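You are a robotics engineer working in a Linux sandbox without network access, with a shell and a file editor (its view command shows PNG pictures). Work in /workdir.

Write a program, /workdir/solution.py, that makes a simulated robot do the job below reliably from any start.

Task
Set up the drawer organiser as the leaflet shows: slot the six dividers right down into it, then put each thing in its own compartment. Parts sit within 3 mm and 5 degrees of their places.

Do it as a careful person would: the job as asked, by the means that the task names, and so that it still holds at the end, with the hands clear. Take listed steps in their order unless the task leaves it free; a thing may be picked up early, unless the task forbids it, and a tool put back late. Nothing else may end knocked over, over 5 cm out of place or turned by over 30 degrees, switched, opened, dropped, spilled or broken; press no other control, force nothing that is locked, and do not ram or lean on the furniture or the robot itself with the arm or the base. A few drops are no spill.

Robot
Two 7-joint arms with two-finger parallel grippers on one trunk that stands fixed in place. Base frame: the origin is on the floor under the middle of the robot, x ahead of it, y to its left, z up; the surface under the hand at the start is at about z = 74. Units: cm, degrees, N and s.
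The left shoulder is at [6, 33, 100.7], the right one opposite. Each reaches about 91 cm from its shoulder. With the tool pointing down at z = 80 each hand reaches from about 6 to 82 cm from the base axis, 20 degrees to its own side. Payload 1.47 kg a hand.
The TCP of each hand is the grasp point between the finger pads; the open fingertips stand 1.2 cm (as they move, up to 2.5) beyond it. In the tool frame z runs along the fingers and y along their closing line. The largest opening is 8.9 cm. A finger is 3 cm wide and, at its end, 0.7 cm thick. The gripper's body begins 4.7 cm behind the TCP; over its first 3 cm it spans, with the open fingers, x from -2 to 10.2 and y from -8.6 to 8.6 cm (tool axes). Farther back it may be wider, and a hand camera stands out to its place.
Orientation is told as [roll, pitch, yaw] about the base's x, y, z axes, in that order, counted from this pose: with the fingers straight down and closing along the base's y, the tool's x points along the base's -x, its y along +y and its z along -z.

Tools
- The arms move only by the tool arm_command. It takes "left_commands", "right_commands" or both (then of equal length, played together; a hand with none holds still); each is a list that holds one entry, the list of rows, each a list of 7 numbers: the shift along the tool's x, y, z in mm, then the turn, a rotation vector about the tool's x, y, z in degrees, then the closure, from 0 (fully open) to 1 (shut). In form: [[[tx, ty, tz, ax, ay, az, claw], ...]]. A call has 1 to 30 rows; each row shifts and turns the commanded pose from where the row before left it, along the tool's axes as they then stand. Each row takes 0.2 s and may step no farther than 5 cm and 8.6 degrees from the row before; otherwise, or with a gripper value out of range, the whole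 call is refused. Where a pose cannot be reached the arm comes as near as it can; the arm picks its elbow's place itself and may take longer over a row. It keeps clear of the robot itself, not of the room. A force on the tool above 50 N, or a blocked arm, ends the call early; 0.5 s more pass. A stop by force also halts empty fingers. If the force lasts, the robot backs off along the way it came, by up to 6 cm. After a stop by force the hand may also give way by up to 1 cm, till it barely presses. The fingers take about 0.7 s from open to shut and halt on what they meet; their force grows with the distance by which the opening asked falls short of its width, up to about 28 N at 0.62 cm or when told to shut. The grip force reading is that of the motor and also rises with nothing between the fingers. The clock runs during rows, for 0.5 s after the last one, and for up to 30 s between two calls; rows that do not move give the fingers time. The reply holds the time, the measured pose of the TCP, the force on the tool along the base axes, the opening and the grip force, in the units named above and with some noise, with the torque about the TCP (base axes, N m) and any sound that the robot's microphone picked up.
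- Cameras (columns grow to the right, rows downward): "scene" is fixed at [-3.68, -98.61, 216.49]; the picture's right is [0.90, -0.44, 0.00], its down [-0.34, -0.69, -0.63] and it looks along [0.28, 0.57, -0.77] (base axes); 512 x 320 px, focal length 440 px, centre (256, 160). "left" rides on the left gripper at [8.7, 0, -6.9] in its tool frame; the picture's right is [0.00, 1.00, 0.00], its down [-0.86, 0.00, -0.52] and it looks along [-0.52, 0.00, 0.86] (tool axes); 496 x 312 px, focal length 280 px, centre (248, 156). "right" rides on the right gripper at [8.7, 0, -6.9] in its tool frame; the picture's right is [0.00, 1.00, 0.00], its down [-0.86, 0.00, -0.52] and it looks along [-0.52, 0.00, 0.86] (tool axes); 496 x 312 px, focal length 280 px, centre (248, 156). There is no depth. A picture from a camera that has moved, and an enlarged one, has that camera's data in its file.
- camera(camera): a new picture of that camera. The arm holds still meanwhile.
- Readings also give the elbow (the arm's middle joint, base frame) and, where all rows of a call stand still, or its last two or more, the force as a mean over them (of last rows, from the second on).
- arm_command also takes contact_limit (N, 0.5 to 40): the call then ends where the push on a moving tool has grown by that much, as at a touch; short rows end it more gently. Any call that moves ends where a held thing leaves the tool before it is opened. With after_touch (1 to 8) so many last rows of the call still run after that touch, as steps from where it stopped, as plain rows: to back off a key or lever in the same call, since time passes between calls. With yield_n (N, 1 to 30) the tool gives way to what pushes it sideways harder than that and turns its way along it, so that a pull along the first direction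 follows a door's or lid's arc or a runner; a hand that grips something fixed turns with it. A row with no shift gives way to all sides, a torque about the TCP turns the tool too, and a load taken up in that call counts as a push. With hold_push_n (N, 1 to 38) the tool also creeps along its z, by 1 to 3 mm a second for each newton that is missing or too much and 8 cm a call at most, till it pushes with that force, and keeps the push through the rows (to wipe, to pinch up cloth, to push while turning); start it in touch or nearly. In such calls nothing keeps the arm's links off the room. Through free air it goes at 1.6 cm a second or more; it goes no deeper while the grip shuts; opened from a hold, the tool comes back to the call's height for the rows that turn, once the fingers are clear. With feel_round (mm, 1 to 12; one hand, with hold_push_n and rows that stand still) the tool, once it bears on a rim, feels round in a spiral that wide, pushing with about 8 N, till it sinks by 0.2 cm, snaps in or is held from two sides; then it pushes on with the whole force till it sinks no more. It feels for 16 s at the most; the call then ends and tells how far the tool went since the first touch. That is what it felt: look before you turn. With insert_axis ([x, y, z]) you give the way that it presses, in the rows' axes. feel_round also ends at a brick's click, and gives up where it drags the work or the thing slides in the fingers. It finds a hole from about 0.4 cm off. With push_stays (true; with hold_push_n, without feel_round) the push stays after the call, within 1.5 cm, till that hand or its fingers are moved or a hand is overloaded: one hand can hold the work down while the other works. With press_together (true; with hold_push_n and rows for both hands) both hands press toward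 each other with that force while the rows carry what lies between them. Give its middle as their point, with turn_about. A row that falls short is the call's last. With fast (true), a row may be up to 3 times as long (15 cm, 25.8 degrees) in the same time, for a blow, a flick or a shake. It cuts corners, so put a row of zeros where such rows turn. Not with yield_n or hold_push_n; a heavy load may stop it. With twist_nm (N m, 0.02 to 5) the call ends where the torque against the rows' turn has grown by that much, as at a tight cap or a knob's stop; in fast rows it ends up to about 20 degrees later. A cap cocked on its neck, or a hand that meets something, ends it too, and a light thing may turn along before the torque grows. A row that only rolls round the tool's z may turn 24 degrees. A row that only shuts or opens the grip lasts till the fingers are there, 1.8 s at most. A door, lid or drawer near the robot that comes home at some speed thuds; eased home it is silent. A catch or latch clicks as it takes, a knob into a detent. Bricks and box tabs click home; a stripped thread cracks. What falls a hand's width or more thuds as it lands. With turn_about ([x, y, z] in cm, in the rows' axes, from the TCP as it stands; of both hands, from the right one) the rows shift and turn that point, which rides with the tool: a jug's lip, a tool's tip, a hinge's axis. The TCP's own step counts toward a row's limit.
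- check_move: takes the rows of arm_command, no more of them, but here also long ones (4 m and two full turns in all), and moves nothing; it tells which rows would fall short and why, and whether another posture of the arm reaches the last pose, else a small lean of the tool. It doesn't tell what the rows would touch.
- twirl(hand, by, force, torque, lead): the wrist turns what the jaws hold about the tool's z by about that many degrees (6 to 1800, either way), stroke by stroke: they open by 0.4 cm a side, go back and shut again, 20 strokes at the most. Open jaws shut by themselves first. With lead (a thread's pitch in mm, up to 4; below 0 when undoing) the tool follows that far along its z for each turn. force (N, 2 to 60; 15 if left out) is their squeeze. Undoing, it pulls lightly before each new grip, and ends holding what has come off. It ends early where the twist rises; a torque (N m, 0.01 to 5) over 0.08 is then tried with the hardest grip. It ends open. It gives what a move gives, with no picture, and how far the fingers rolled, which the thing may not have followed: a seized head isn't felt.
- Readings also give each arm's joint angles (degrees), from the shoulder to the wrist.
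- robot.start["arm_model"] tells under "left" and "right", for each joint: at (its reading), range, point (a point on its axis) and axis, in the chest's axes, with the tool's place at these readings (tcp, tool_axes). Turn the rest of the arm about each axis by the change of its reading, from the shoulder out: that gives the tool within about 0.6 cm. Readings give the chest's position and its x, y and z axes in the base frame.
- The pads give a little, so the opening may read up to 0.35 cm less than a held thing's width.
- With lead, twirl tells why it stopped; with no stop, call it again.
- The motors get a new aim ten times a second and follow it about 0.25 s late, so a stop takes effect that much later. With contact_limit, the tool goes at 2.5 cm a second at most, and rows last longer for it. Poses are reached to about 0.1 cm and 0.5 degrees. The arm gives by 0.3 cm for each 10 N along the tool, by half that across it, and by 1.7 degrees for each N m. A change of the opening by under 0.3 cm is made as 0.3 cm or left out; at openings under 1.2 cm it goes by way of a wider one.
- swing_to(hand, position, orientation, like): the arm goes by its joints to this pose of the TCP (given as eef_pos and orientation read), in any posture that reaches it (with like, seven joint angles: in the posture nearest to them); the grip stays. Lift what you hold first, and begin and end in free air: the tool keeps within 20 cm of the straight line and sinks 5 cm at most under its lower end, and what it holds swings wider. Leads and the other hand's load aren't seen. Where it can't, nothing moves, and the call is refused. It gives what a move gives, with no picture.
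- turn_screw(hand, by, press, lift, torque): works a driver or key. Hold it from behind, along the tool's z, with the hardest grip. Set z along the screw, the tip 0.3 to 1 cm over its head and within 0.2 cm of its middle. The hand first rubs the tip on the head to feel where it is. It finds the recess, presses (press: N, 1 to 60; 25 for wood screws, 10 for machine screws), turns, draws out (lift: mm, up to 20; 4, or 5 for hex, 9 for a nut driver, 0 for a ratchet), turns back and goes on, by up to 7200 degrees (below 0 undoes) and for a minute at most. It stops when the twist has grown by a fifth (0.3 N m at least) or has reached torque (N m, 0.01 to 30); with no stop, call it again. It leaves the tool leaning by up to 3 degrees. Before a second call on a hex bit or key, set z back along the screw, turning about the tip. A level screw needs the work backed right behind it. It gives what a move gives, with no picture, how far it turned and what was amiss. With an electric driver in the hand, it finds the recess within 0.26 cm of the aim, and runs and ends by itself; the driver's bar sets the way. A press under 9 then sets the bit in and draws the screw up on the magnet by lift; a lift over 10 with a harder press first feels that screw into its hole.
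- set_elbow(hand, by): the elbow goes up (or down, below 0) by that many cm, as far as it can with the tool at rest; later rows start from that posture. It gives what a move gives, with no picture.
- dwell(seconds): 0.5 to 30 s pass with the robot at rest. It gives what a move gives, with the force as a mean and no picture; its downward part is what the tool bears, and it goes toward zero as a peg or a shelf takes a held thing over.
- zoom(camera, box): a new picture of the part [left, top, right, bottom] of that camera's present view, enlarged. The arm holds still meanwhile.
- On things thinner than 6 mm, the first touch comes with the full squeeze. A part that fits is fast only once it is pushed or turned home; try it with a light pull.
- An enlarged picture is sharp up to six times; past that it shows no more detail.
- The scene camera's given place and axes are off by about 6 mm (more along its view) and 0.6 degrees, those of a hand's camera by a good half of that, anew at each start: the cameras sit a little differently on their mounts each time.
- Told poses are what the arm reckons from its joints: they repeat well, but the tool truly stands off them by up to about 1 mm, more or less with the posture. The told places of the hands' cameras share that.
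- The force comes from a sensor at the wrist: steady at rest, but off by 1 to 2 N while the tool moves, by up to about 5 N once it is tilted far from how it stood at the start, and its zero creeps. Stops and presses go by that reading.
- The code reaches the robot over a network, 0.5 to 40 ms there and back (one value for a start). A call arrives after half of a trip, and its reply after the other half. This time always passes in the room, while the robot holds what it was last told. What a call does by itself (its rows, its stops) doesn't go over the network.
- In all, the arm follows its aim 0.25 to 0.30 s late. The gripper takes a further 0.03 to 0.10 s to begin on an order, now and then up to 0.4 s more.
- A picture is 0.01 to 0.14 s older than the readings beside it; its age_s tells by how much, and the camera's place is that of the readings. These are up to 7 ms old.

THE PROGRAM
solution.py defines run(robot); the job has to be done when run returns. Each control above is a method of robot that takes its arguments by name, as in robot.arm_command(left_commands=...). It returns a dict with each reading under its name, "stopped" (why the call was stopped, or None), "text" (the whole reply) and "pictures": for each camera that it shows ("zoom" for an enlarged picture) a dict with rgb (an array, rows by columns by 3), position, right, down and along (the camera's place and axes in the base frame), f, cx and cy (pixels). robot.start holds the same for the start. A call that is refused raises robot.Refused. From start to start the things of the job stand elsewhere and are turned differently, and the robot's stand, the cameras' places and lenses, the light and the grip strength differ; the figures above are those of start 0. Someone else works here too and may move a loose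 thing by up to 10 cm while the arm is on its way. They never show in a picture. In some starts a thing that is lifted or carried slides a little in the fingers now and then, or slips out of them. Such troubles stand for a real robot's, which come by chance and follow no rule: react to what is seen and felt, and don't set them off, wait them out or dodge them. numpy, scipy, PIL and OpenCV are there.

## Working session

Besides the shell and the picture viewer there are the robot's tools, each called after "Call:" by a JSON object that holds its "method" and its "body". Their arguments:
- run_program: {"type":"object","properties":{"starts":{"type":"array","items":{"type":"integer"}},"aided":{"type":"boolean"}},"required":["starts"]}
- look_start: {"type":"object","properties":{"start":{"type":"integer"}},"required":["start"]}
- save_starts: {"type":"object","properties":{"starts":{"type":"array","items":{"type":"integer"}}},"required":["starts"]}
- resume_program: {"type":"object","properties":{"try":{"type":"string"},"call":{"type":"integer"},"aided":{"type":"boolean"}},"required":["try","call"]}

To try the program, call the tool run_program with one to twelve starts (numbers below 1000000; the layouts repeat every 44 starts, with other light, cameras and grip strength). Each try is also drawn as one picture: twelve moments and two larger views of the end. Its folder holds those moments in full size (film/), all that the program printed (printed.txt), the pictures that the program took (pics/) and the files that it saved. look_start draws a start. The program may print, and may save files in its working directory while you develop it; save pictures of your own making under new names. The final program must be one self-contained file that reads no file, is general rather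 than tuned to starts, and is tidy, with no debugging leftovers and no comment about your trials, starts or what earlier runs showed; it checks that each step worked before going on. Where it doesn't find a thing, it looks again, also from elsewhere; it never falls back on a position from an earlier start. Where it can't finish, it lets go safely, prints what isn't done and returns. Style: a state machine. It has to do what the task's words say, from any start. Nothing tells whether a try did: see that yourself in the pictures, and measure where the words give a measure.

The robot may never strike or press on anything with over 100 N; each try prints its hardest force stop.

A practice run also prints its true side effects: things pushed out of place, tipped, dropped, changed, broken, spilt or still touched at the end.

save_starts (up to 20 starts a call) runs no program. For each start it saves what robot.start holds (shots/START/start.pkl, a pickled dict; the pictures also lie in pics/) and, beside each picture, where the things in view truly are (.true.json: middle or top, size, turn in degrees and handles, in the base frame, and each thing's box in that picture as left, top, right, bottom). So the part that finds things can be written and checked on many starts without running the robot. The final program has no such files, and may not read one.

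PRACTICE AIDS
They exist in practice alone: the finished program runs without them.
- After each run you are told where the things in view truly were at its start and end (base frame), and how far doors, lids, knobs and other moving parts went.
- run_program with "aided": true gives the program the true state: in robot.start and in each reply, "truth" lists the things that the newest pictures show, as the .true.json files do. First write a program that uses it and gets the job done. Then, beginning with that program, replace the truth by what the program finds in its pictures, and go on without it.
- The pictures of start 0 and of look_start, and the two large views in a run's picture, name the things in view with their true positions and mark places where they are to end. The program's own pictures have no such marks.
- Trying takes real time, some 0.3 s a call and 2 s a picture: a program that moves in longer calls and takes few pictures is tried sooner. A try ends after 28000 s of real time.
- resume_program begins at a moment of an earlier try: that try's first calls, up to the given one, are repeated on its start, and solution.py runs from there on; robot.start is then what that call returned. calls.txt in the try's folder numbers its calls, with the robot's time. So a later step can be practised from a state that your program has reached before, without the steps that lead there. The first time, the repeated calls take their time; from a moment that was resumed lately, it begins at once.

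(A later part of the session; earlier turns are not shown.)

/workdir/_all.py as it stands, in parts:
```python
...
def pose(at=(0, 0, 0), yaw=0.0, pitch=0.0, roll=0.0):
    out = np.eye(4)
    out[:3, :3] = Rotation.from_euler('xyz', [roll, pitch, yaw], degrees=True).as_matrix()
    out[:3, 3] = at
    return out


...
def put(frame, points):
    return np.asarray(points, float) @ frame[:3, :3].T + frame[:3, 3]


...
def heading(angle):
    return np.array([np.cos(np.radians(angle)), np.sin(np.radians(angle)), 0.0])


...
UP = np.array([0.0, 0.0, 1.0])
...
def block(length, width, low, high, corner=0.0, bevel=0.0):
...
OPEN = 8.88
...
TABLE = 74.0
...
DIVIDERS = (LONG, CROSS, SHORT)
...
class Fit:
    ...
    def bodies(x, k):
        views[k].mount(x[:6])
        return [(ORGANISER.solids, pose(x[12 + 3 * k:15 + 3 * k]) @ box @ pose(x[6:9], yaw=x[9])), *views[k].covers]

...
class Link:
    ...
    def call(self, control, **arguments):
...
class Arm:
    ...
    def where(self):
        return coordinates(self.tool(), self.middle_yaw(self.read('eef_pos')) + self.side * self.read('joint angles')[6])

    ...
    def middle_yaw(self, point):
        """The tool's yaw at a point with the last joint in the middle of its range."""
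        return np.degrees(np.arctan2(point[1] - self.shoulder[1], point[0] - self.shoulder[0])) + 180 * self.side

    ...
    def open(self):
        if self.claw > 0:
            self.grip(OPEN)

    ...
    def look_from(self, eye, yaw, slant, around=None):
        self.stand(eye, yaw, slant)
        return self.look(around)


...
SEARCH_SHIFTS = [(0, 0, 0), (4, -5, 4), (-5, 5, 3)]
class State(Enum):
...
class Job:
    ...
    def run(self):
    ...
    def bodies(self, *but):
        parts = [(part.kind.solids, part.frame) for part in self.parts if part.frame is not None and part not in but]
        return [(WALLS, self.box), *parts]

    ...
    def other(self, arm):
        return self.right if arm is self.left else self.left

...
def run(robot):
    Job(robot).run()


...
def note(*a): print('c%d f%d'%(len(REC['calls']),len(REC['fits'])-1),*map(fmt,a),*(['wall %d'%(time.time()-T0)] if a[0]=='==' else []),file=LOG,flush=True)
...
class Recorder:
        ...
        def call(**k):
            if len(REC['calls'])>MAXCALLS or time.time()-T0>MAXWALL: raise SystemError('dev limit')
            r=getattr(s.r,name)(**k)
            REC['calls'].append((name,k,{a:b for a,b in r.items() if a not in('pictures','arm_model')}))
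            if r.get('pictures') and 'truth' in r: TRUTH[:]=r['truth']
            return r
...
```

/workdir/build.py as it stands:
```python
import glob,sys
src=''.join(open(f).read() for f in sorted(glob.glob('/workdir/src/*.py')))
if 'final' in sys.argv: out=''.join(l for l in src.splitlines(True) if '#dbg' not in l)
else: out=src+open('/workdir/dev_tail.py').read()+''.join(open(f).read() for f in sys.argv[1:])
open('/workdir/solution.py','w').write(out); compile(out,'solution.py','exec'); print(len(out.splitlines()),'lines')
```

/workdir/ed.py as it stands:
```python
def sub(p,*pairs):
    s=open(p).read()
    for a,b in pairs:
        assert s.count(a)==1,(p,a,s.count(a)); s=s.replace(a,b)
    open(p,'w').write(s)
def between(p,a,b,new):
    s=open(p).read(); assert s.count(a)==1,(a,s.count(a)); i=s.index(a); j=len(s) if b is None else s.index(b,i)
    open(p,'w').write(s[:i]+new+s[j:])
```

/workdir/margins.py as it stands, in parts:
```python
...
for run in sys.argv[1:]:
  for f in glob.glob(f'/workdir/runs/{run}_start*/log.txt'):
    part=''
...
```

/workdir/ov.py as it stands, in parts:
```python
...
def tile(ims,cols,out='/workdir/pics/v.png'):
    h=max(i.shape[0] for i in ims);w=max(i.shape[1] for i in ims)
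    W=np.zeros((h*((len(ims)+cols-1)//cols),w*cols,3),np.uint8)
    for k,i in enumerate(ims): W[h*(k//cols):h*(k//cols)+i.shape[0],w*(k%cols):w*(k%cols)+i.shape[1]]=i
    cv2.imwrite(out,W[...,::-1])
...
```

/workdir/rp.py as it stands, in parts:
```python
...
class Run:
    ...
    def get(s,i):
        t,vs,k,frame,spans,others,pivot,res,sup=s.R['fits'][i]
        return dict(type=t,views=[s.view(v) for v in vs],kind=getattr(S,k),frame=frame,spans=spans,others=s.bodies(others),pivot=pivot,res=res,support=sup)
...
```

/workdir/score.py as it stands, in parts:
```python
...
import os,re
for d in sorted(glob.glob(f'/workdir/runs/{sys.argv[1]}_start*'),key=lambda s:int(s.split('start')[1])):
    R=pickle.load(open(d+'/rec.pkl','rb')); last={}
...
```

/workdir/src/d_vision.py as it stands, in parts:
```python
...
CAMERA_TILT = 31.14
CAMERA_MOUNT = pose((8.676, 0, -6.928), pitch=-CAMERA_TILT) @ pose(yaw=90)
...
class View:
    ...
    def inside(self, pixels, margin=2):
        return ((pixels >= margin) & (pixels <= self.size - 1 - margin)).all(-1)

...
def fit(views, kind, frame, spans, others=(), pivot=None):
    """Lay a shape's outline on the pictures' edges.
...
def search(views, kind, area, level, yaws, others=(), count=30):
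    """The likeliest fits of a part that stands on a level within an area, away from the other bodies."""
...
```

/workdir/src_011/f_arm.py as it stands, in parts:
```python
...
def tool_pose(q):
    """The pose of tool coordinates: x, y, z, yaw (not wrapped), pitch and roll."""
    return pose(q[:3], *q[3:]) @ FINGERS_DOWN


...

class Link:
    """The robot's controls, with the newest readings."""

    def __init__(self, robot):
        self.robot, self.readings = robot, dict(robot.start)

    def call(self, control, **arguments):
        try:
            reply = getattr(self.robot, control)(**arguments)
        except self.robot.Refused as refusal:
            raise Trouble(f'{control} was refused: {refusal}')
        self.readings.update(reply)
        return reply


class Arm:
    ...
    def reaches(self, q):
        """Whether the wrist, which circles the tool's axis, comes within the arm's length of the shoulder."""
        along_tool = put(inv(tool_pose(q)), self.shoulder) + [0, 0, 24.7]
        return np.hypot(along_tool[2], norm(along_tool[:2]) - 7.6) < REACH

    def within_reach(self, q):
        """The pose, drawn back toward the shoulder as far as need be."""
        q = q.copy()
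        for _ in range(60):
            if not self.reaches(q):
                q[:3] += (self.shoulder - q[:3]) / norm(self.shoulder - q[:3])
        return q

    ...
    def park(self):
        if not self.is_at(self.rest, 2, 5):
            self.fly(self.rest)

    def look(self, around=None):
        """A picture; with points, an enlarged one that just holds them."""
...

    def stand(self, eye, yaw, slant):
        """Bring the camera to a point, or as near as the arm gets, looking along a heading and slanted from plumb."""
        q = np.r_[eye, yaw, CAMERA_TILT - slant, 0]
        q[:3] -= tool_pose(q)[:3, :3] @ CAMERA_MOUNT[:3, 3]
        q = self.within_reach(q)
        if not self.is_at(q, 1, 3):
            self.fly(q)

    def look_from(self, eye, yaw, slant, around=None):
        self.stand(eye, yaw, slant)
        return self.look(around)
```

```bash
cd /workdir && cat > tail_drop.py <<'E'

# forced drops (practice only)
DROP=dict(kinds=None,p=.6,leave=True,rows=(3,14),max=99)
_carry=Job.carry
def carry(self):
    part,arm=self.part,self.arm
    if not hasattr(self,'rng'):
        self.rng=np.random.default_rng(int(abs(self.box[0,3])*1e6)%2**31); self.ndrop=0
    if not hasattr(part,'dropped'):
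        part.dropped=False
        if (part.kind in DIVIDERS)==(DROP['kinds']=='div') and self.rng.random()<DROP['p'] and self.ndrop<DROP['max']:
            part.dropped=True; self.ndrop+=1; k=int(self.rng.integers(*DROP['rows'])); call=arm.link.call
            def dropping(control,**a):
                key=f'{arm.name}_commands'; rows=a[key][0]; kk=min(k,len(rows)-4)
                rows=[r[:6]+[r[6] if i<kk-1 else max(0,r[6]-1.7/OPEN)] for i,r in enumerate(rows[:kk+2])]+[[0]*6+[max(0,arm.claw-1.7/OPEN)]]
                call(control,**{key:[rows]}); r=dict(call(control,**{key:[[[0]*6+[arm.claw]]*4]})); r['stopped']=f'forced drop in row {kk}'
                return r
            arm.link.call=dropping; start=part.frame
            try: _carry(self)
            except Trouble:
                del arm.link.call
                mid=arm.where()[:3].copy(); mid[2]=TABLE+2; yaw=arm.middle_yaw(mid)
                if DROP['leave']:
                    arm.open(); v=arm.look_from(mid+24*UP-4*heading(yaw),yaw,10); fit([v],part.kind,start,(.1,.1,0,0,0,0))
                    ts=[t for t in TRUTH if t['name']==part.kind.name]
                    note('DROPPED',part.kind.name,'row',k,'from',start,'hand',mid,[(t['centre'],t['tilt'],t['yaw'],'in' if self.inside(pose(t['centre'])) else '') for t in ts])
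                    part.placed=True; part.frame=None; self.held=None
                raise
    return _carry(self)
Job.carry=carry
if DROP['leave']:
    Job.inspect=lambda self: State.FINISH
    PATIENCE=1; SEARCH_SHIFTS=SEARCH_SHIFTS[:1]
E
python build.py tail_drop.py; python - <<'E'
import pickle
R=pickle.load(open('/workdir/runs/013_start18/rec.pkl','rb'))
print([t for v in R['views'] for t in v['truth'] if t['name']=='staple box' and t['tilt']>3][0])
E
```

```text
1504 lines
{'name': 'staple box', 'centre': [66.3, -1.3, 76.5], 'size': [3.6, 5.6, 3.4], 'yaw': -49.0, 'tilt': 8, 'foot_top_z': [74.4, 78.6]}
```

Call:
{"method": "run_program", "body": {"starts": [1,3,5,7,10,12], "aided": true}}

```text
start 1: the program ran to its end; ended at 1019 s after 560 calls; force stops 0; side effects: none; picture: runs/014_start1/film.png
truly, at the start (base frame, cm): drawer organiser middle [47.7, 16.5, 75.8], turned -91.0 degrees; long divider middle [54.5, 53.5, 76.0], turned 0.0 degrees; long divider middle [54.5, 50.3, 76.0], turned 0.0 degrees; cross divider middle [54.5, 47.1, 76.0], turned 0.0 degrees; cross divider middle [54.5, 43.9, 76.0], turned 0.0 degrees; cross divider middle [54.5, 40.7, 76.0], turned 0.0 degrees; short divider middle [54.5, 37.5, 76.0], turned 0.0 degrees; memo cube middle [53.7, -16.0, 76.5], turned -81.0 degrees; staple box middle [68.0, 3.3, 76.1], turned -87.0 degrees; paper clip tub middle [44.3, -25.2, 76.4], turned -90.0 degrees; hole punch middle [62.8, -6.2, 76.6], turned 0.0 degrees; address stamp middle [54.0, -25.2, 77.3], turned -70.0 degrees; correction fluid bottle middle [68.0, 10.3, 77.7], turned -90.0 degrees; battery carton middle [42.7, -14.3, 77.0], turned 169.0 degrees; paste pot middle [68.0, 24.3, 77.0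], turned -90.0 degrees; block rubber middle [63.8, -24.8, 75.4], turned -115.0 degrees
truly, at the end (base frame, cm): drawer organiser middle [47.8, 16.4, 75.8], turned -92.0 degrees; long divider middle [45.2, 16.4, 75.9], turned -92.0 degrees; long divider middle [50.4, 16.3, 75.9], turned -92.0 degrees; cross divider middle [48.1, 24.4, 75.9], turned -2.0 degrees; cross divider middle [48.0, 19.6, 75.9], turned -2.0 degrees; cross divider middle [47.8, 13.2, 75.9], turned -1.0 degrees; short divider middle [50.7, 8.3, 75.9], turned -2.0 degrees; memo cube middle [53.8, -16.6, 76.5], turned -81.0 degrees; staple box middle [61.1, 8.0, 76.4], turned -93.0 degrees; hole punch middle [56.4, -5.7, 76.9], turned 9.0 degrees; address stamp middle [52.8, -16.2, 81.5], turned -77.0 degrees; correction fluid bottle middle [47.9, 22.0, 77.8], turned -93.0 degrees; paste pot middle [47.8, 10.8, 77.1], turned -92.0 degrees; block rubber middle [62.4, -22.3, 75.4], turned -113.0 degrees; washi tape roll middle [53.8, -11.7, 77.0], turned -167.0 degrees; drawing pin box middle [67.1, 30.7, 76.1], turned -86.0 degrees
Place: the left hand was stopped: forced drop in row 11
Place: the left hand was stopped: forced drop in row 7
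Place: the right hand was stopped: forced drop in row 7
Place: the right hand was stopped: forced drop in row 8
Place: the right hand was stopped: forced drop in row 8
Place: the right hand was stopped: forced drop in row 11
Place: the left hand was stopped: forced drop in row 10
Place: the right hand was stopped: forced drop in row 12
Pick: the left hand was stopped: stopped in row 5 (left hand): the force on the tool changed by as much as was asked; the commanded pose now lies on the row's line, as far along as the tool got
Place: the right hand was stopped: forced drop in row 11
Find: the memo cube is not to be seen
Not done: memo cube

start 3: the program ran to its end; ended at 1096 s after 609 calls; force stops 0; side effects: none; picture: runs/014_start3/film.png
truly, at the start (base frame, cm): drawer organiser middle [52.8, 7.8, 75.8], turned -87.0 degrees; long divider middle [59.5, 43.5, 76.0], turned 0.0 degrees; long divider middle [59.5, 40.3, 76.0], turned 0.0 degrees; cross divider middle [59.5, 37.1, 76.0], turned 0.0 degrees; cross divider middle [59.5, 33.9, 76.0], turned 0.0 degrees; cross divider middle [59.5, 30.7, 76.0], turned 0.0 degrees; short divider middle [59.5, 27.5, 76.0], turned 0.0 degrees; memo cube middle [58.7, -26.0, 76.5], turned -81.0 degrees; staple box middle [73.0, -6.7, 76.1], turned -87.0 degrees; paper clip tub middle [49.3, -35.2, 76.4], turned -90.0 degrees; hole punch middle [67.8, -16.2, 76.6], turned 0.0 degrees; address stamp middle [59.0, -35.2, 77.3], turned -70.0 degrees; correction fluid bottle middle [73.0, 0.3, 77.7], turned -90.0 degrees; battery carton middle [49.0, -26.0, 77.0], turned -102.0 degrees; paste pot middle [75.8, 14.9, 77.0], turned -146.0 degrees; block rubber middle [68.8, -34.8, 75.4],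 turned -115.0 degrees
truly, at the end (base frame, cm): drawer organiser middle [52.8, 7.7, 75.8], turned -87.0 degrees; long divider middle [50.2, 7.6, 75.9], turned -87.0 degrees; long divider middle [55.4, 7.8, 75.9], turned -87.0 degrees; cross divider middle [52.4, 15.7, 75.9], turned 3.0 degrees; cross divider middle [53.0, 4.5, 75.9], turned 3.0 degrees; cross divider middle [52.6, 10.9, 75.9], turned 3.0 degrees; short divider middle [56.3, -0.2, 75.9], turned 3.0 degrees; memo cube middle [46.3, 18.7, 76.6], turned -88.0 degrees; staple box middle [72.8, -6.7, 76.1], turned -86.0 degrees; paper clip tub middle [46.9, 7.3, 76.5], turned -87.0 degrees; hole punch middle [62.8, -14.0, 77.1], turned 17.0 degrees; address stamp middle [59.2, -35.6, 77.3], turned -70.0 degrees; correction fluid bottle middle [66.2, 14.9, 76.0], turned -51.0 degrees; battery carton middle [50.2, -16.6, 77.0], turned -94.0 degrees; paste pot middle [65.8, 6.5, 76.3], turned -120.0 degrees; block rubber middle [53.3, -3.5, 75.5], turned -87.0 degrees
Place: the left hand was stopped: stopped in row 5 (left hand): the held thing left the tool; the commanded pose is now the measured one
Place: the right hand was stopped: forced drop in row 3
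Place: the left hand was stopped: forced drop in row 12
Place: the left hand was stopped: forced drop in row 12
Place: the right hand was stopped: stopped in row 3 (right hand): the force on the tool changed by as much as was asked; the commanded pose now lies on the row's line, as far along as the tool got
Place: the left hand was stopped: forced drop in row 13
Place: the right hand was stopped: forced drop in row 11
Place: the right hand was stopped: forced drop in row 6
Place: the left hand was stopped: forced drop in row 13
Place: the right hand was stopped: forced drop in row 3
Place: the right hand was stopped: forced drop in row 10
Pick: the left hand was stopped: stopped in row 9 (left hand): the force on the tool changed by as much as was asked; the commanded pose now lies on the row's line, as far along as the tool got
Not done: stamp tin

start 5: the program ran to its end; ended at 1031 s after 594 calls; force stops 0; side effects: none; picture: runs/014_start5/film.png
truly, at the start (base frame, cm): drawer organiser middle [47.3, 13.1, 75.8], turned -88.0 degrees; long divider middle [54.5, 48.5, 76.0], turned 0.0 degrees; long divider middle [54.5, 45.3, 76.0], turned 0.0 degrees; cross divider middle [54.5, 42.1, 76.0], turned 0.0 degrees; cross divider middle [54.5, 38.9, 76.0], turned 0.0 degrees; cross divider middle [54.5, 35.7, 76.0], turned 0.0 degrees; short divider middle [54.5, 32.5, 76.0], turned 0.0 degrees; memo cube middle [55.5, -21.5, 76.5], turned 129.0 degrees; staple box middle [68.0, -1.7, 76.1], turned -87.0 degrees; paper clip tub middle [44.3, -30.2, 76.4], turned -90.0 degrees; hole punch middle [62.8, -11.2, 76.6], turned 0.0 degrees; address stamp middle [54.0, -30.2, 77.3], turned -70.0 degrees; correction fluid bottle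 middle [68.0, 5.3, 77.7], turned -90.0 degrees; battery carton middle [44.0, -21.0, 77.0], turned -102.0 degrees; paste pot middle [68.0, 19.3, 77.0], turned -90.0 degrees; block rubber middle [63.8, -29.8, 75.4], turned -115.0 degrees
truly, at the end (base frame, cm): drawer organiser middle [47.4, 13.1, 75.8], turned -88.0 degrees; long divider middle [44.8, 13.0, 75.9], turned -88.0 degrees; long divider middle [50.0, 13.1, 75.9], turned -88.0 degrees; cross divider middle [47.3, 16.3, 75.9], turned 2.0 degrees; cross divider middle [47.5, 9.9, 75.9], turned 2.0 degrees; cross divider middle [47.2, 21.0, 75.9], turned 2.0 degrees; short divider middle [50.7, 5.2, 75.9], turned 2.0 degrees; staple box middle [65.7, 0.5, 76.5], turned -81.0 degrees; hole punch middle [62.8, -11.2, 76.6], turned 0.0 degrees; correction fluid bottle middle [59.5, 10.9, 77.3], turned -83.0 degrees; battery carton middle [47.4, 13.1, 77.1], turned -88.0 degrees; paste pot middle [68.4, 19.5, 77.0], turned -91.0 degrees; block rubber middle [47.7, 2.0, 75.5], turned -88.0 degrees; drawing pin box middle [53.3, 18.8, 76.2], turned -88.0 degrees; rubber band tub middle [51.9, -12.2, 76.7], turned 172.0 degrees; stamp tin middle [53.5, 7.6, 75.7], turned -88.0 degrees
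Place: the right hand was stopped: forced drop in row 9
Place: the right hand was stopped: forced drop in row 10
Pick: the rubber band tub is not where it was
Place: the left hand was stopped: forced drop in row 4
Place: the right hand was stopped: forced drop in row 11
Place: the left hand was stopped: forced drop in row 11
Place: the right hand was stopped: forced drop in row 8
Place: the right hand was stopped: forced drop in row 13
Place: the right hand was stopped: forced drop in row 9
Pick: the right hand was stopped: stopped in row 8 (right hand): the force on the tool changed by as much as was asked; the commanded pose now lies on the row's line, as far along as the tool got
Pick: the left hand was stopped: stopped in row 7 (left hand): the force on the tool changed by as much as was asked; the commanded pose now lies on the row's line, as far along as the tool got
Pick: the right hand was stopped: stopped in row 9 (right hand): the force on the tool changed by as much as was asked; the commanded pose now lies on the row's line, as far along as the tool got
Not done: rubber band tub, hole punch

start 7: the program ran to its end; ended at 992 s after 532 calls; force stops 0; side effects: none; picture: runs/014_start7/film.png
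truly, at the start (base frame, cm): drawer organiser middle [53.7, 11.7, 75.8], turned -86.0 degrees; long divider middle [59.5, 48.5, 76.0], turned 0.0 degrees; long divider middle [59.5, 45.3, 76.0], turned 0.0 degrees; cross divider middle [59.5, 42.1, 76.0], turned 0.0 degrees; cross divider middle [59.5, 38.9, 76.0], turned 0.0 degrees; cross divider middle [59.5, 35.7, 76.0], turned 0.0 degrees; short divider middle [59.5, 32.5, 76.0], turned 0.0 degrees; memo cube middle [58.3, -24.5, 76.5], turned -98.0 degrees; staple box middle [73.0, -1.7, 76.1], turned -87.0 degrees; paper clip tub middle [48.7, -31.5, 76.4], turned -92.0 degrees; hole punch middle [68.0, -13.3, 76.6], turned -2.0 degrees; address stamp middle [58.4, -31.9, 77.3], turned -72.0 degrees; correction fluid bottle middle [73.0, 5.3, 77.7], turned -90.0 degrees; battery carton middle [48.8, -22.3, 77.0], turned -104.0 degrees; paste pot middle [74.6, 18.1, 77.0], turned 44.0 degrees; block rubber middle [67.0, -31.1, 75.4], turned -15.0 degrees
truly, at the end (base frame, cm): drawer organiser middle [53.7, 11.7, 75.8], turned -86.0 degrees; long divider middle [51.1, 11.5, 75.9], turned -86.0 degrees; long divider middle [56.3, 11.8, 75.9], turned -87.0 degrees; cross divider middle [53.9, 8.5, 75.9], turned 3.0 degrees; cross divider middle [53.2, 19.6, 75.9], turned 3.0 degrees; cross divider middle [53.5, 14.9, 75.9], turned 3.0 degrees; short divider middle [57.3, 3.9, 75.9], turned 3.0 degrees; memo cube middle [57.5, -21.4, 76.5], turned -97.0 degrees; staple box middle [47.4, 16.9, 76.2], turned -87.0 degrees; hole punch middle [48.2, 2.5, 76.7], turned 93.0 degrees; address stamp middle [53.0, 22.9, 77.4], turned -86.0 degrees; correction fluid bottle middle [53.3, 17.3, 77.8], turned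 -87.0 degrees; battery carton middle [50.4, -11.1, 77.4], turned -92.0 degrees; paste pot middle [74.6, 18.1, 77.0], turned 46.0 degrees; block rubber middle [66.4, -30.1, 75.4], turned -13.0 degrees; washi tape roll middle [62.8, -17.3, 77.0], turned -19.0 degrees
Place: the right hand was stopped: forced drop in row 10
Place: the left hand was stopped: forced drop in row 3
Place: the right hand was stopped: forced drop in row 7
Place: the left hand was stopped: forced drop in row 3
Place: the right hand was stopped: forced drop in row 12
Place: the right hand was stopped: forced drop in row 10
Place: the right hand was stopped: forced drop in row 8
All parts are in their places.

start 10: the program ran to its end; ended at 1049 s after 577 calls; force stops 0; side effects: none; picture: runs/014_start10/film.png
truly, at the start (base frame, cm): drawer organiser middle [48.9, 10.3, 75.8], turned -89.0 degrees; long divider middle [54.5, 48.5, 76.0], turned 0.0 degrees; long divider middle [54.5, 45.3, 76.0], turned 0.0 degrees; cross divider middle [54.5, 42.1, 76.0], turned 0.0 degrees; cross divider middle [54.5, 38.9, 76.0], turned 0.0 degrees; cross divider middle [54.5, 35.7, 76.0], turned 0.0 degrees; short divider middle [54.5, 32.5, 76.0], turned 0.0 degrees; memo cube middle [53.3, -19.8, 76.5], turned 134.0 degrees; staple box middle [68.0, -1.7, 76.1], turned -87.0 degrees; paper clip tub middle [44.3, -30.2, 76.4], turned -90.0 degrees; hole punch middle [62.8, -11.2, 76.6], turned 0.0 degrees; address stamp middle [54.0, -30.2, 77.3], turned -70.0 degrees; correction fluid bottle middle [68.0, 5.3, 77.7], turned -90.0 degrees; battery carton middle [44.0, -21.0, 77.0], turned -102.0 degrees; paste pot middle [68.0, 19.3, 77.0], turned -90.0 degrees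; block rubber middle [64.1, -32.0, 75.4], turned 33.0 degrees
truly, at the end (base frame, cm): drawer organiser middle [48.9, 10.2, 75.8], turned -89.0 degrees; long divider middle [46.3, 10.2, 75.9], turned -89.0 degrees; long divider middle [51.5, 10.2, 75.9], turned -89.0 degrees; cross divider middle [48.9, 13.5, 75.9], turned 1.0 degrees; cross divider middle [48.9, 18.2, 75.9], turned 1.0 degrees; cross divider middle [48.9, 7.0, 75.9], turned 1.0 degrees; short divider middle [52.1, 2.3, 75.9], turned 0.0 degrees; memo cube middle [53.5, -19.9, 76.5], turned 134.0 degrees; staple box middle [68.1, -2.1, 76.1], turned -87.0 degrees; paper clip tub middle [44.4, -29.7, 76.4], turned -87.0 degrees; hole punch middle [62.9, -11.3, 76.6], turned 0.0 degrees; address stamp middle [48.8, 21.4, 77.4], turned -89.0 degrees; correction fluid bottle middle [62.5, 10.5, 76.7], turned -92.0 degrees; battery carton middle [44.3, -19.8, 77.0], turned -103.0 degrees; paste pot middle [54.7, 9.6, 76.2], turned -92.0 degrees; washi tape roll middle [60.5, -26.2, 75.9], turned -89.0 degrees
Pick: the washi tape roll is not where it was
Place: the left hand was stopped: forced drop in row 12
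Place: the right hand was stopped: forced drop in row 9
Place: the right hand was stopped: forced drop in row 7
Place: the right hand was stopped: forced drop in row 8
Place: the left hand was stopped: forced drop in row 12
Place: the right hand was stopped: forced drop in row 7
Place: the left hand was stopped: forced drop in row 11
Place: the right hand was stopped: forced drop in row 3
Place: the right hand was stopped: forced drop in row 6
Place: the right hand was stopped: forced drop in row 6
Place: the right hand was stopped: forced drop in row 4
Place: the right hand was stopped: stopped in row 5 (right hand): the force on the tool changed by as much as was asked; the commanded pose now lies on the row's line, as far along as the tool got
Not done: washi tape roll

start 12: the program ran to its end; ended at 1007 s after 561 calls; force stops 0; side effects: none; picture: runs/014_start12/film.png
truly, at the start (base frame, cm): drawer organiser middle [54.3, -4.0, 75.8], turned -83.0 degrees; long divider middle [58.2, 33.9, 76.0], turned 0.0 degrees; long divider middle [58.2, 30.7, 76.0], turned 0.0 degrees; cross divider middle [58.2, 27.5, 76.0], turned 0.0 degrees; cross divider middle [58.2, 24.3, 76.0], turned 0.0 degrees; cross divider middle [58.3, 21.1, 76.0], turned 0.0 degrees; short divider middle [58.3, 17.9, 76.0], turned 0.0 degrees; memo cube middle [57.5, -37.5, 76.5], turned 89.0 degrees; staple box middle [71.6, -15.1, 76.1], turned 78.0 degrees; paper clip tub middle [48.6, -46.3, 76.4], turned -95.0 degrees; hole punch middle [68.8, -29.1, 76.6], turned -5.0 degrees; address stamp middle [58.2, -47.2, 77.3], turned -75.0 degrees; correction fluid bottle middle [73.0, -9.7, 77.7], turned -90.0 degrees; battery carton middle [48.9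, -34.4, 77.0], turned 28.0 degrees; paste pot middle [73.0, 4.3, 77.0], turned -90.0 degrees; block rubber middle [66.5, -46.6, 75.4], turned -30.0 degrees
truly, at the end (base frame, cm): drawer organiser middle [54.3, -4.1, 75.8], turned -83.0 degrees; long divider middle [51.8, -4.5, 75.9], turned -83.0 degrees; long divider middle [56.9, -3.9, 75.9], turned -83.0 degrees; cross divider middle [54.8, -7.3, 75.9], turned 7.0 degrees; cross divider middle [53.4, 3.8, 75.9], turned 7.0 degrees; cross divider middle [54.0, -1.0, 75.9], turned 7.0 degrees; short divider middle [58.4, -11.8, 75.9], turned 7.0 degrees; memo cube middle [57.2, -36.4, 76.5], turned 89.0 degrees; staple box middle [71.6, -15.1, 76.1], turned 81.0 degrees; paper clip tub middle [48.6, -46.3, 76.4], turned -97.0 degrees; hole punch middle [49.4, -13.6, 76.7], turned 96.0 degrees; address stamp middle [58.2, -47.2, 77.3], turned -76.0 degrees; correction fluid bottle middle [66.2, -6.4, 78.0], turned -88.0 degrees; battery carton middle [50.3, -27.2, 77.0], turned 45.0 degrees; paste pot middle [55.1, -9.7, 77.1], turned -100.0 degrees; block rubber middle [61.7, -32.7, 75.4], turned -54.0 degrees
Place: the right hand was stopped: forced drop in row 11
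Place: the right hand was stopped: forced drop in row 13
Place: the right hand was stopped: forced drop in row 13
Place: the right hand was stopped: forced drop in row 10
Place: the right hand was stopped: forced drop in row 6
Place: the right hand was stopped: forced drop in row 10
Place: the right hand was stopped: forced drop in row 5
Place: the right hand was stopped: forced drop in row 5
Place: the right hand was stopped: forced drop in row 7
All parts are in their places.
```

```bash
cd /workdir && cat > t22.py <<'E'
from rp import *
import re,os
ims=[];rows=[]
for d in sorted(glob.glob(f'runs/{sys.argv[1]}_start*')):
    r=Run(os.path.basename(d))
    for l in open(d+'/log.txt'):
        if 'DROPPED' in l:
            i=int(l.split()[1][1:]); m=re.search(r'DROPPED (.*) row (\d+) from <(\S+) (\S+) .*hand \[(\S+) (\S+) \S+\] (.*)',l)
            t=re.findall(r'\[\[(\S+) (\S+) (\S+)\] (\d+) (\S+) (\w*)\]',m[7])
            if not t: print(d,m[1],m[2],'unseen'); tilt=99; z=0
            else:
                k=r.get(i)['kind']; 
                t=min(t,key=lambda t:np.hypot(float(t[0])-float(m[5]),float(t[1])-float(m[6]))) if k not in DIVIDERS else max(t,key=lambda t:int(t[3]))
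                tilt=int(t[3]); z=float(t[2])-74-k.size[2]/2
                rows.append((int(m[2]),m[1],tilt,round(z,1),t[5],round(np.hypot(float(t[0])-float(m[3]),float(t[1])-float(m[4])),1)))
            if tilt>6 or z>1:
                v=r.get(i)['views'][0]; im=(v.rgb*255).astype(np.uint8)[10:270,100:400].copy(); cv2.putText(im,f'{m[1][:14]} r{m[2]} t{tilt}',(3,14),0,.5,(255,255,0)); ims.append(im)
for x in sorted(rows): print(*x,end=' | ')
print(len(rows),len(ims)); tile(ims,5)
E
python t22.py 014
```

```text
Traceback (most recent call last):
  File "/workdir/t22.py", line 13, in <module>
    t=min(t,key=lambda t:np.hypot(float(t[0])-float(m[5]),float(t[1])-float(m[6]))) if k not in DIVIDERS else max(t,key=lambda t:int(t[3]))
      ~~~^^^^^^^^^^^^^^^^^^^^^^^^^^^^^^^^^^^^^^^^^^^^^^^^^^^^^^^^^^^^^^^^^^^^^^^^^^
  File "/workdir/t22.py", line 13, in <lambda>
    t=min(t,key=lambda t:np.hypot(float(t[0])-float(m[5]),float(t[1])-float(m[6]))) if k not in DIVIDERS else max(t,key=lambda t:int(t[3]))
                                  ~~~~~^^^^^^
ValueError: could not convert string to float: '[60.60'
```

View /workdir/pics/v.png

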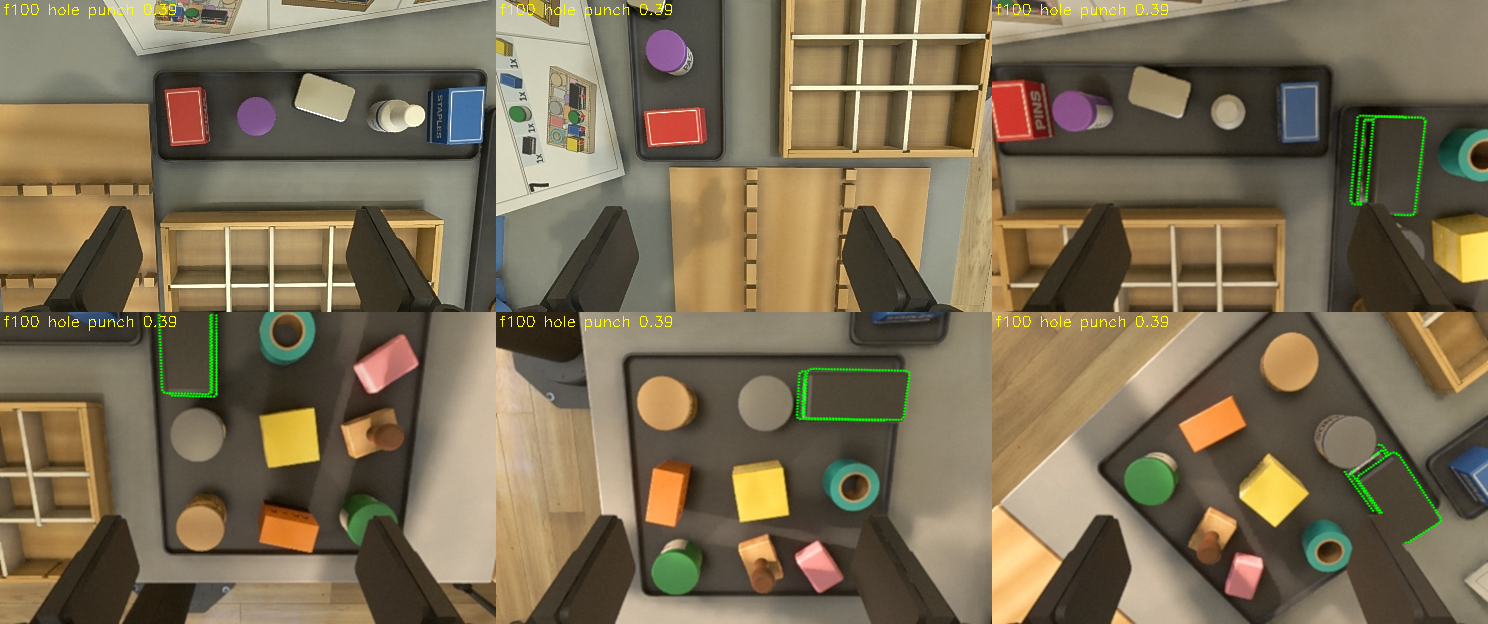

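```bash
cd /workdir && sed -i 's/t=re.findall(r.\\\[\\\[(\\S+) (\\S+) (\\S+)/t=re.findall(r'"'"'\\[\\[([-\\d.]+) (\\S+) (\\S+)/' t22.py && grep findall t22.py && python t22.py 014
```

```text
            t=re.findall(r'\[\[([-\d.]+) (\S+) (\S+)\] (\d+) (\S+) (\w*)\]',m[7])
runs/014_start1 drawing pin box 7 unseen
runs/014_start1 twine spool 7 unseen
runs/014_start10 drawing pin box 13 unseen
runs/014_start10 twine spool 9 unseen
runs/014_start10 rubber band tub 7 unseen
runs/014_start12 stamp tin 11 unseen
runs/014_start12 washi tape roll 13 unseen
runs/014_start3 washi tape roll 3 unseen
runs/014_start3 drawing pin box 13 unseen
runs/014_start3 twine spool 12 unseen
runs/014_start5 washi tape roll 9 unseen
runs/014_start5 twine spool 10 unseen
runs/014_start7 washi tape roll 10 unseen
runs/014_start7 rubber band tub 3 unseen
3 paste pot 0 0.4  0.0 | 3 staple box 0 0.4  0.1 | 3 staple box 0 0.4  0.5 | 4 hole punch 0 0.4  0.2 | 4 paste pot 0 0.4  0.5 | 5 paper clip tub 0 0.4  0.1 | 5 staple box 0 0.4  0.0 | 6 address stamp 0 0.4  0.0 | 6 address stamp 0 0.4  0.5 | 6 memo cube 0 0.4  0.3 | 6 paper clip tub 0 0.4  0.5 | 7 battery carton 0 0.4  1.2 | 7 block rubber 0 0.4  1.0 | 7 memo cube 0 0.4  1.2 | 8 battery carton 0 0.4  3.1 | 8 block rubber 0 0.4  2.9 | 8 block rubber 167 0.8  1.3 | 8 memo cube 0 0.4  3.2 | 8 staple box 9 0.8  3.1 | 9 memo cube 90 0.8  4.2 | 10 battery carton 0 0.4  7.4 | 10 correction fluid bottle 22 0.7  8.9 | 10 hole punch 8 0.9  5.4 | 10 paper clip tub 0 0.4  5.1 | 10 staple box 16 0.7  8.3 | 11 address stamp 0 4.6  9.8 | 11 address stamp 111 -0.4  15.0 | 11 battery carton 0 0.4  9.5 | 11 correction fluid bottle 0 -0.0  10.2 | 11 correction fluid bottle 0 3.6 in 10.5 | 11 hole punch 92 0.7  6.4 | 11 washi tape roll 0 4.8  10.5 | 12 battery carton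 8 0.8  11.3 | 12 paper clip tub 86 0.9  9.8 | 12 paste pot 87 -0.4 in 16.4 | 13 block rubber 0 0.4  14.8 | 13 correction fluid bottle 82 -1.3  15.9 | 13 paper clip tub 0 0.4  15.6 | 13 paste pot 70 -0.3  12.8 | 39 30
```

View /workdir/pics/v.png

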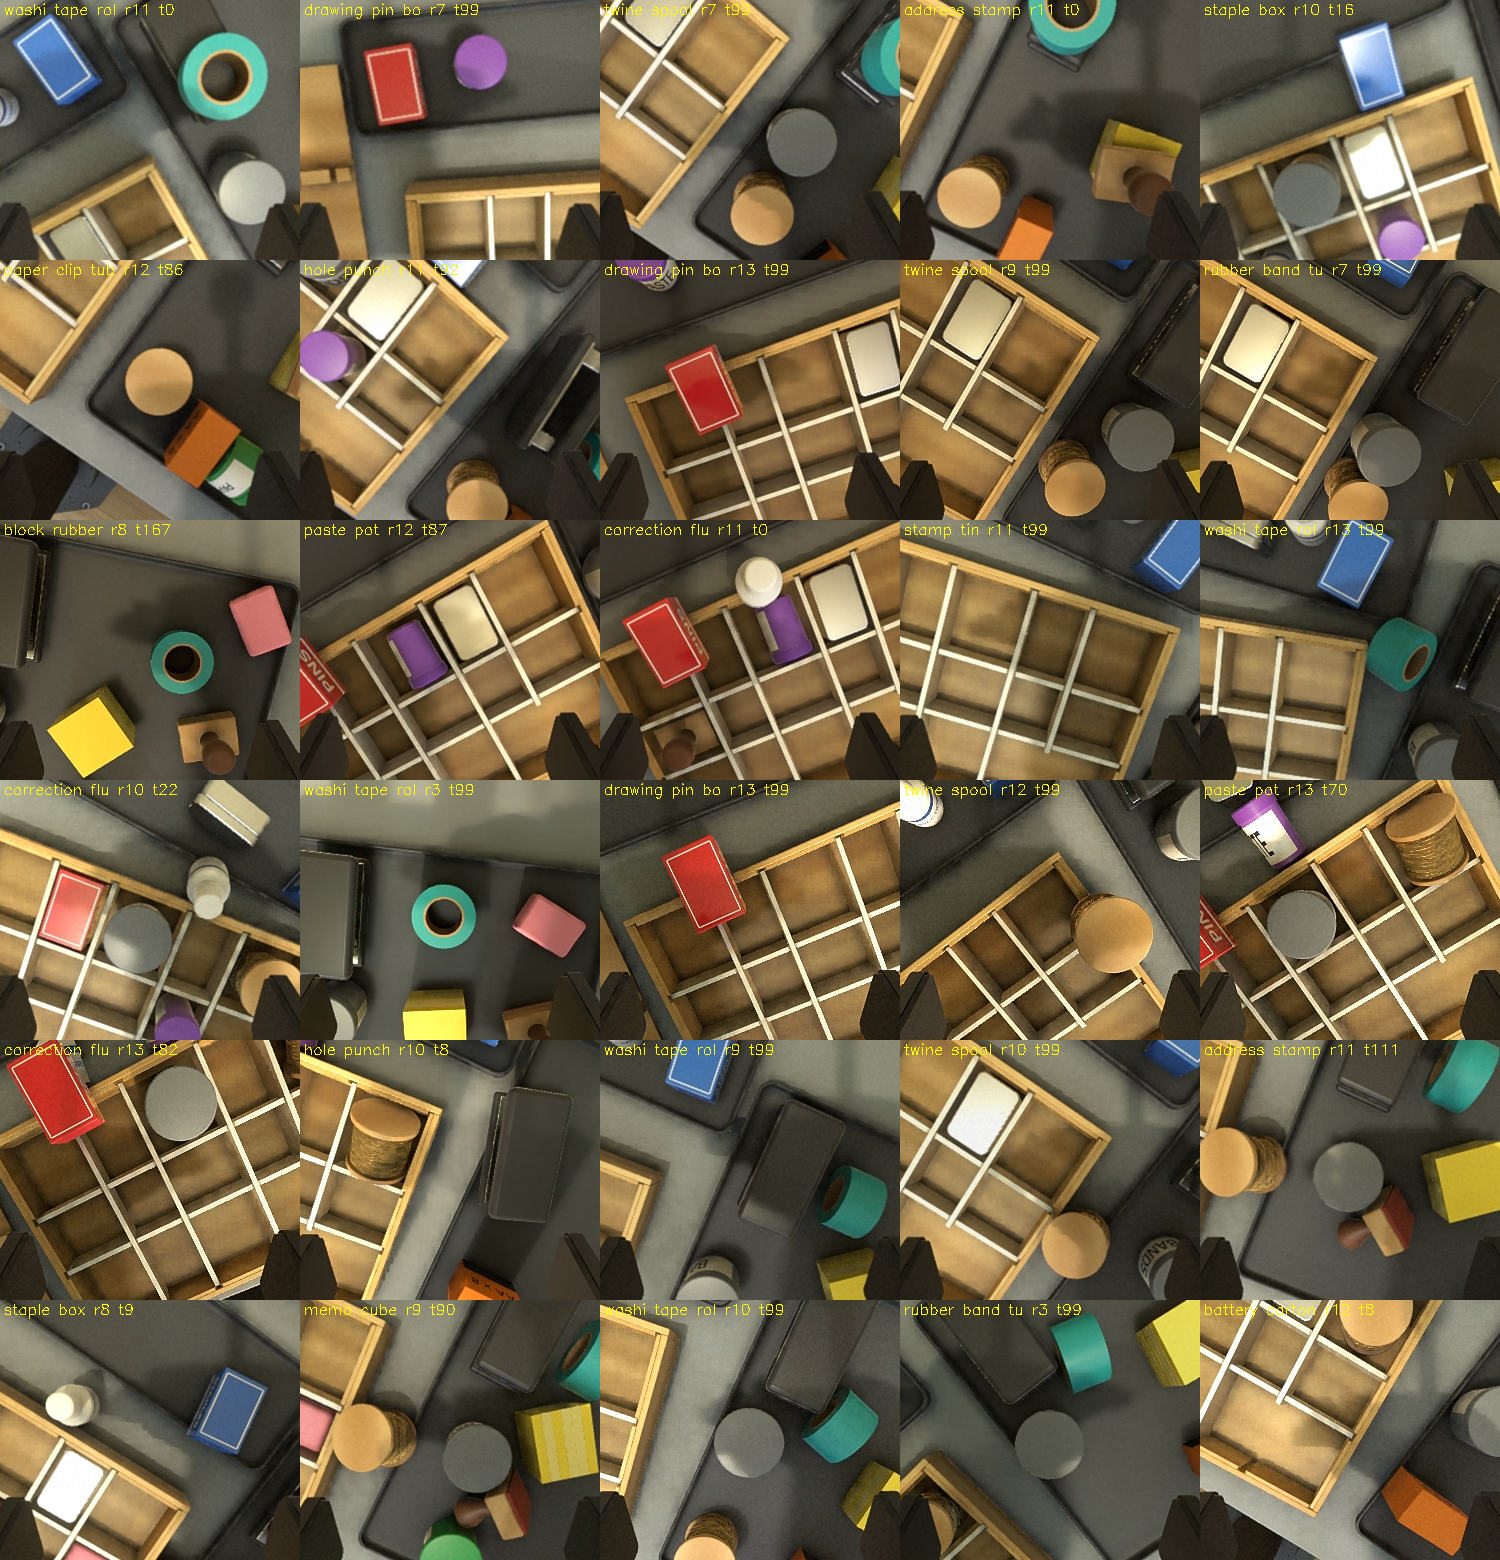

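```bash
cd /workdir && cp -r src src_014
python - <<'E'
from ed import *
sub('src/f_arm.py',("""    def stand(self, eye, yaw, slant):
        \"\"\"Bring the camera to a point, or as near as the arm gets, looking along a heading and slanted from plumb.\"\"\"
        q = np.r_[eye, yaw, CAMERA_TILT - slant, 0]
        q[:3] -= tool_pose(q)[:3, :3] @ CAMERA_MOUNT[:3, 3]
        q = self.within_reach(q)
""","""    def stand(self, eye, yaw, slant):
        \"\"\"Bring the camera to a point, or as near as the arm gets.\"\"\"
        q = self.within_reach(camera_stand(eye, yaw, slant))
"""),
("""class Link:""",'''def camera_stand(eye, yaw, slant):
    """The tool coordinates that put the camera at a point, looking along a heading and slanted from plumb."""
    q = np.r_[eye, yaw, CAMERA_TILT - slant, 0]
    q[:3] -= tool_pose(q)[:3, :3] @ CAMERA_MOUNT[:3, 3]
    return q


class Link:'''),
("""        self.stand(eye, yaw, slant)
        return self.look(around)
""",'''        self.stand(eye, yaw, slant)
        return self.look(around)

    def look_round(self, point):
        """Pictures of a place from five sides, each as slanted as the arm's reach allows."""
        views = []
        for yaw in self.middle_yaw(point) - 10 * self.side + np.arange(-140, 141, 70):
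            stands = [(point + 28 * (np.cos(np.radians(slant)) * UP - np.sin(np.radians(slant)) * heading(yaw)), yaw, slant + 3)
                      for slant in (38, 26, 14, 2, -10)]
            views.append(self.look_from(*next((stand for stand in stands if self.reaches(camera_stand(*stand))), stands[-1])))
        return views
'''))
E
cat > tail_drop.py <<'E'

# forced drops (practice only)
_carry=Job.carry
def carry(self):
    part,arm=self.part,self.arm
    if not hasattr(self,'rng'):
        self.rng=np.random.default_rng(int(abs(self.box[0,3])*1e6)%2**31); self.ndrop=0
    if not hasattr(part,'dropped'):
        part.dropped=False
        if (part.kind in DIVIDERS)==(DROP['kinds']=='div') and self.rng.random()<DROP['p'] and self.ndrop<DROP['max']:
            part.dropped=True; self.ndrop+=1; k=int(self.rng.integers(*DROP['rows'])); call=arm.link.call
            def dropping(control,**a):
                key=f'{arm.name}_commands'; rows=a[key][0]; kk=min(k,len(rows)-4)
                rows=[r[:6]+[r[6] if i<kk-1 else max(0,r[6]-1.7/OPEN)] for i,r in enumerate(rows[:kk+2])]+[[0]*6+[max(0,arm.claw-1.7/OPEN)]]
                call(control,**{key:[rows]}); r=dict(call(control,**{key:[[[0]*6+[arm.claw]]*4]})); r['stopped']=f'forced drop in row {kk}'
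                return r
            arm.link.call=dropping; start=part.frame
            try: _carry(self)
            except Trouble:
                del arm.link.call
                mid=arm.where()[:3].copy(); mid[2]=TABLE+2.5
                if DROP['leave']:
                    arm.open(); self.other(arm).park(); vs=arm.look_round(mid); ts=[t for t in TRUTH if t['name']==part.kind.name]
                    if not ts:
                        arm.look(put(pose(mid),block(6,6,0,1).points)); ts=[t for t in TRUTH if t['name']==part.kind.name]
                    fit(vs,part.kind,pose(mid),(.1,.1,0,0,0,0),self.bodies(part))
                    note('DROPPED',part.kind.name,'row',k,'from',start,'hand',mid,[(t['centre'],t['tilt'],t['yaw'],'in' if self.inside(pose(t['centre'])) else '') for t in ts])
                    part.placed=True; part.frame=None; self.held=None
                    if part.kind in DIVIDERS and self.ndrop>=DROP['max']: raise SystemError('enough')
                raise
    return _carry(self)
Job.carry=carry
if DROP['leave']:
    Job.inspect=lambda self: State.FINISH
    PATIENCE=1; SEARCH_SHIFTS=SEARCH_SHIFTS[:1]
    if DROP['kinds']=='div':
        _find=Job.find
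        def find(self):
            if self.part.kind not in DIVIDERS: raise SystemError('enough')
            return _find(self)
        Job.find=find
E
echo "DROP=dict(kinds='div',p=.55,leave=True,rows=(4,13),max=3)" > cfg_div.py
echo "DROP=dict(kinds='thing',p=.5,leave=True,rows=(8,15),max=99)" > cfg_thing.py
python build.py cfg_div.py tail_drop.py
```

```text
1527 lines
```

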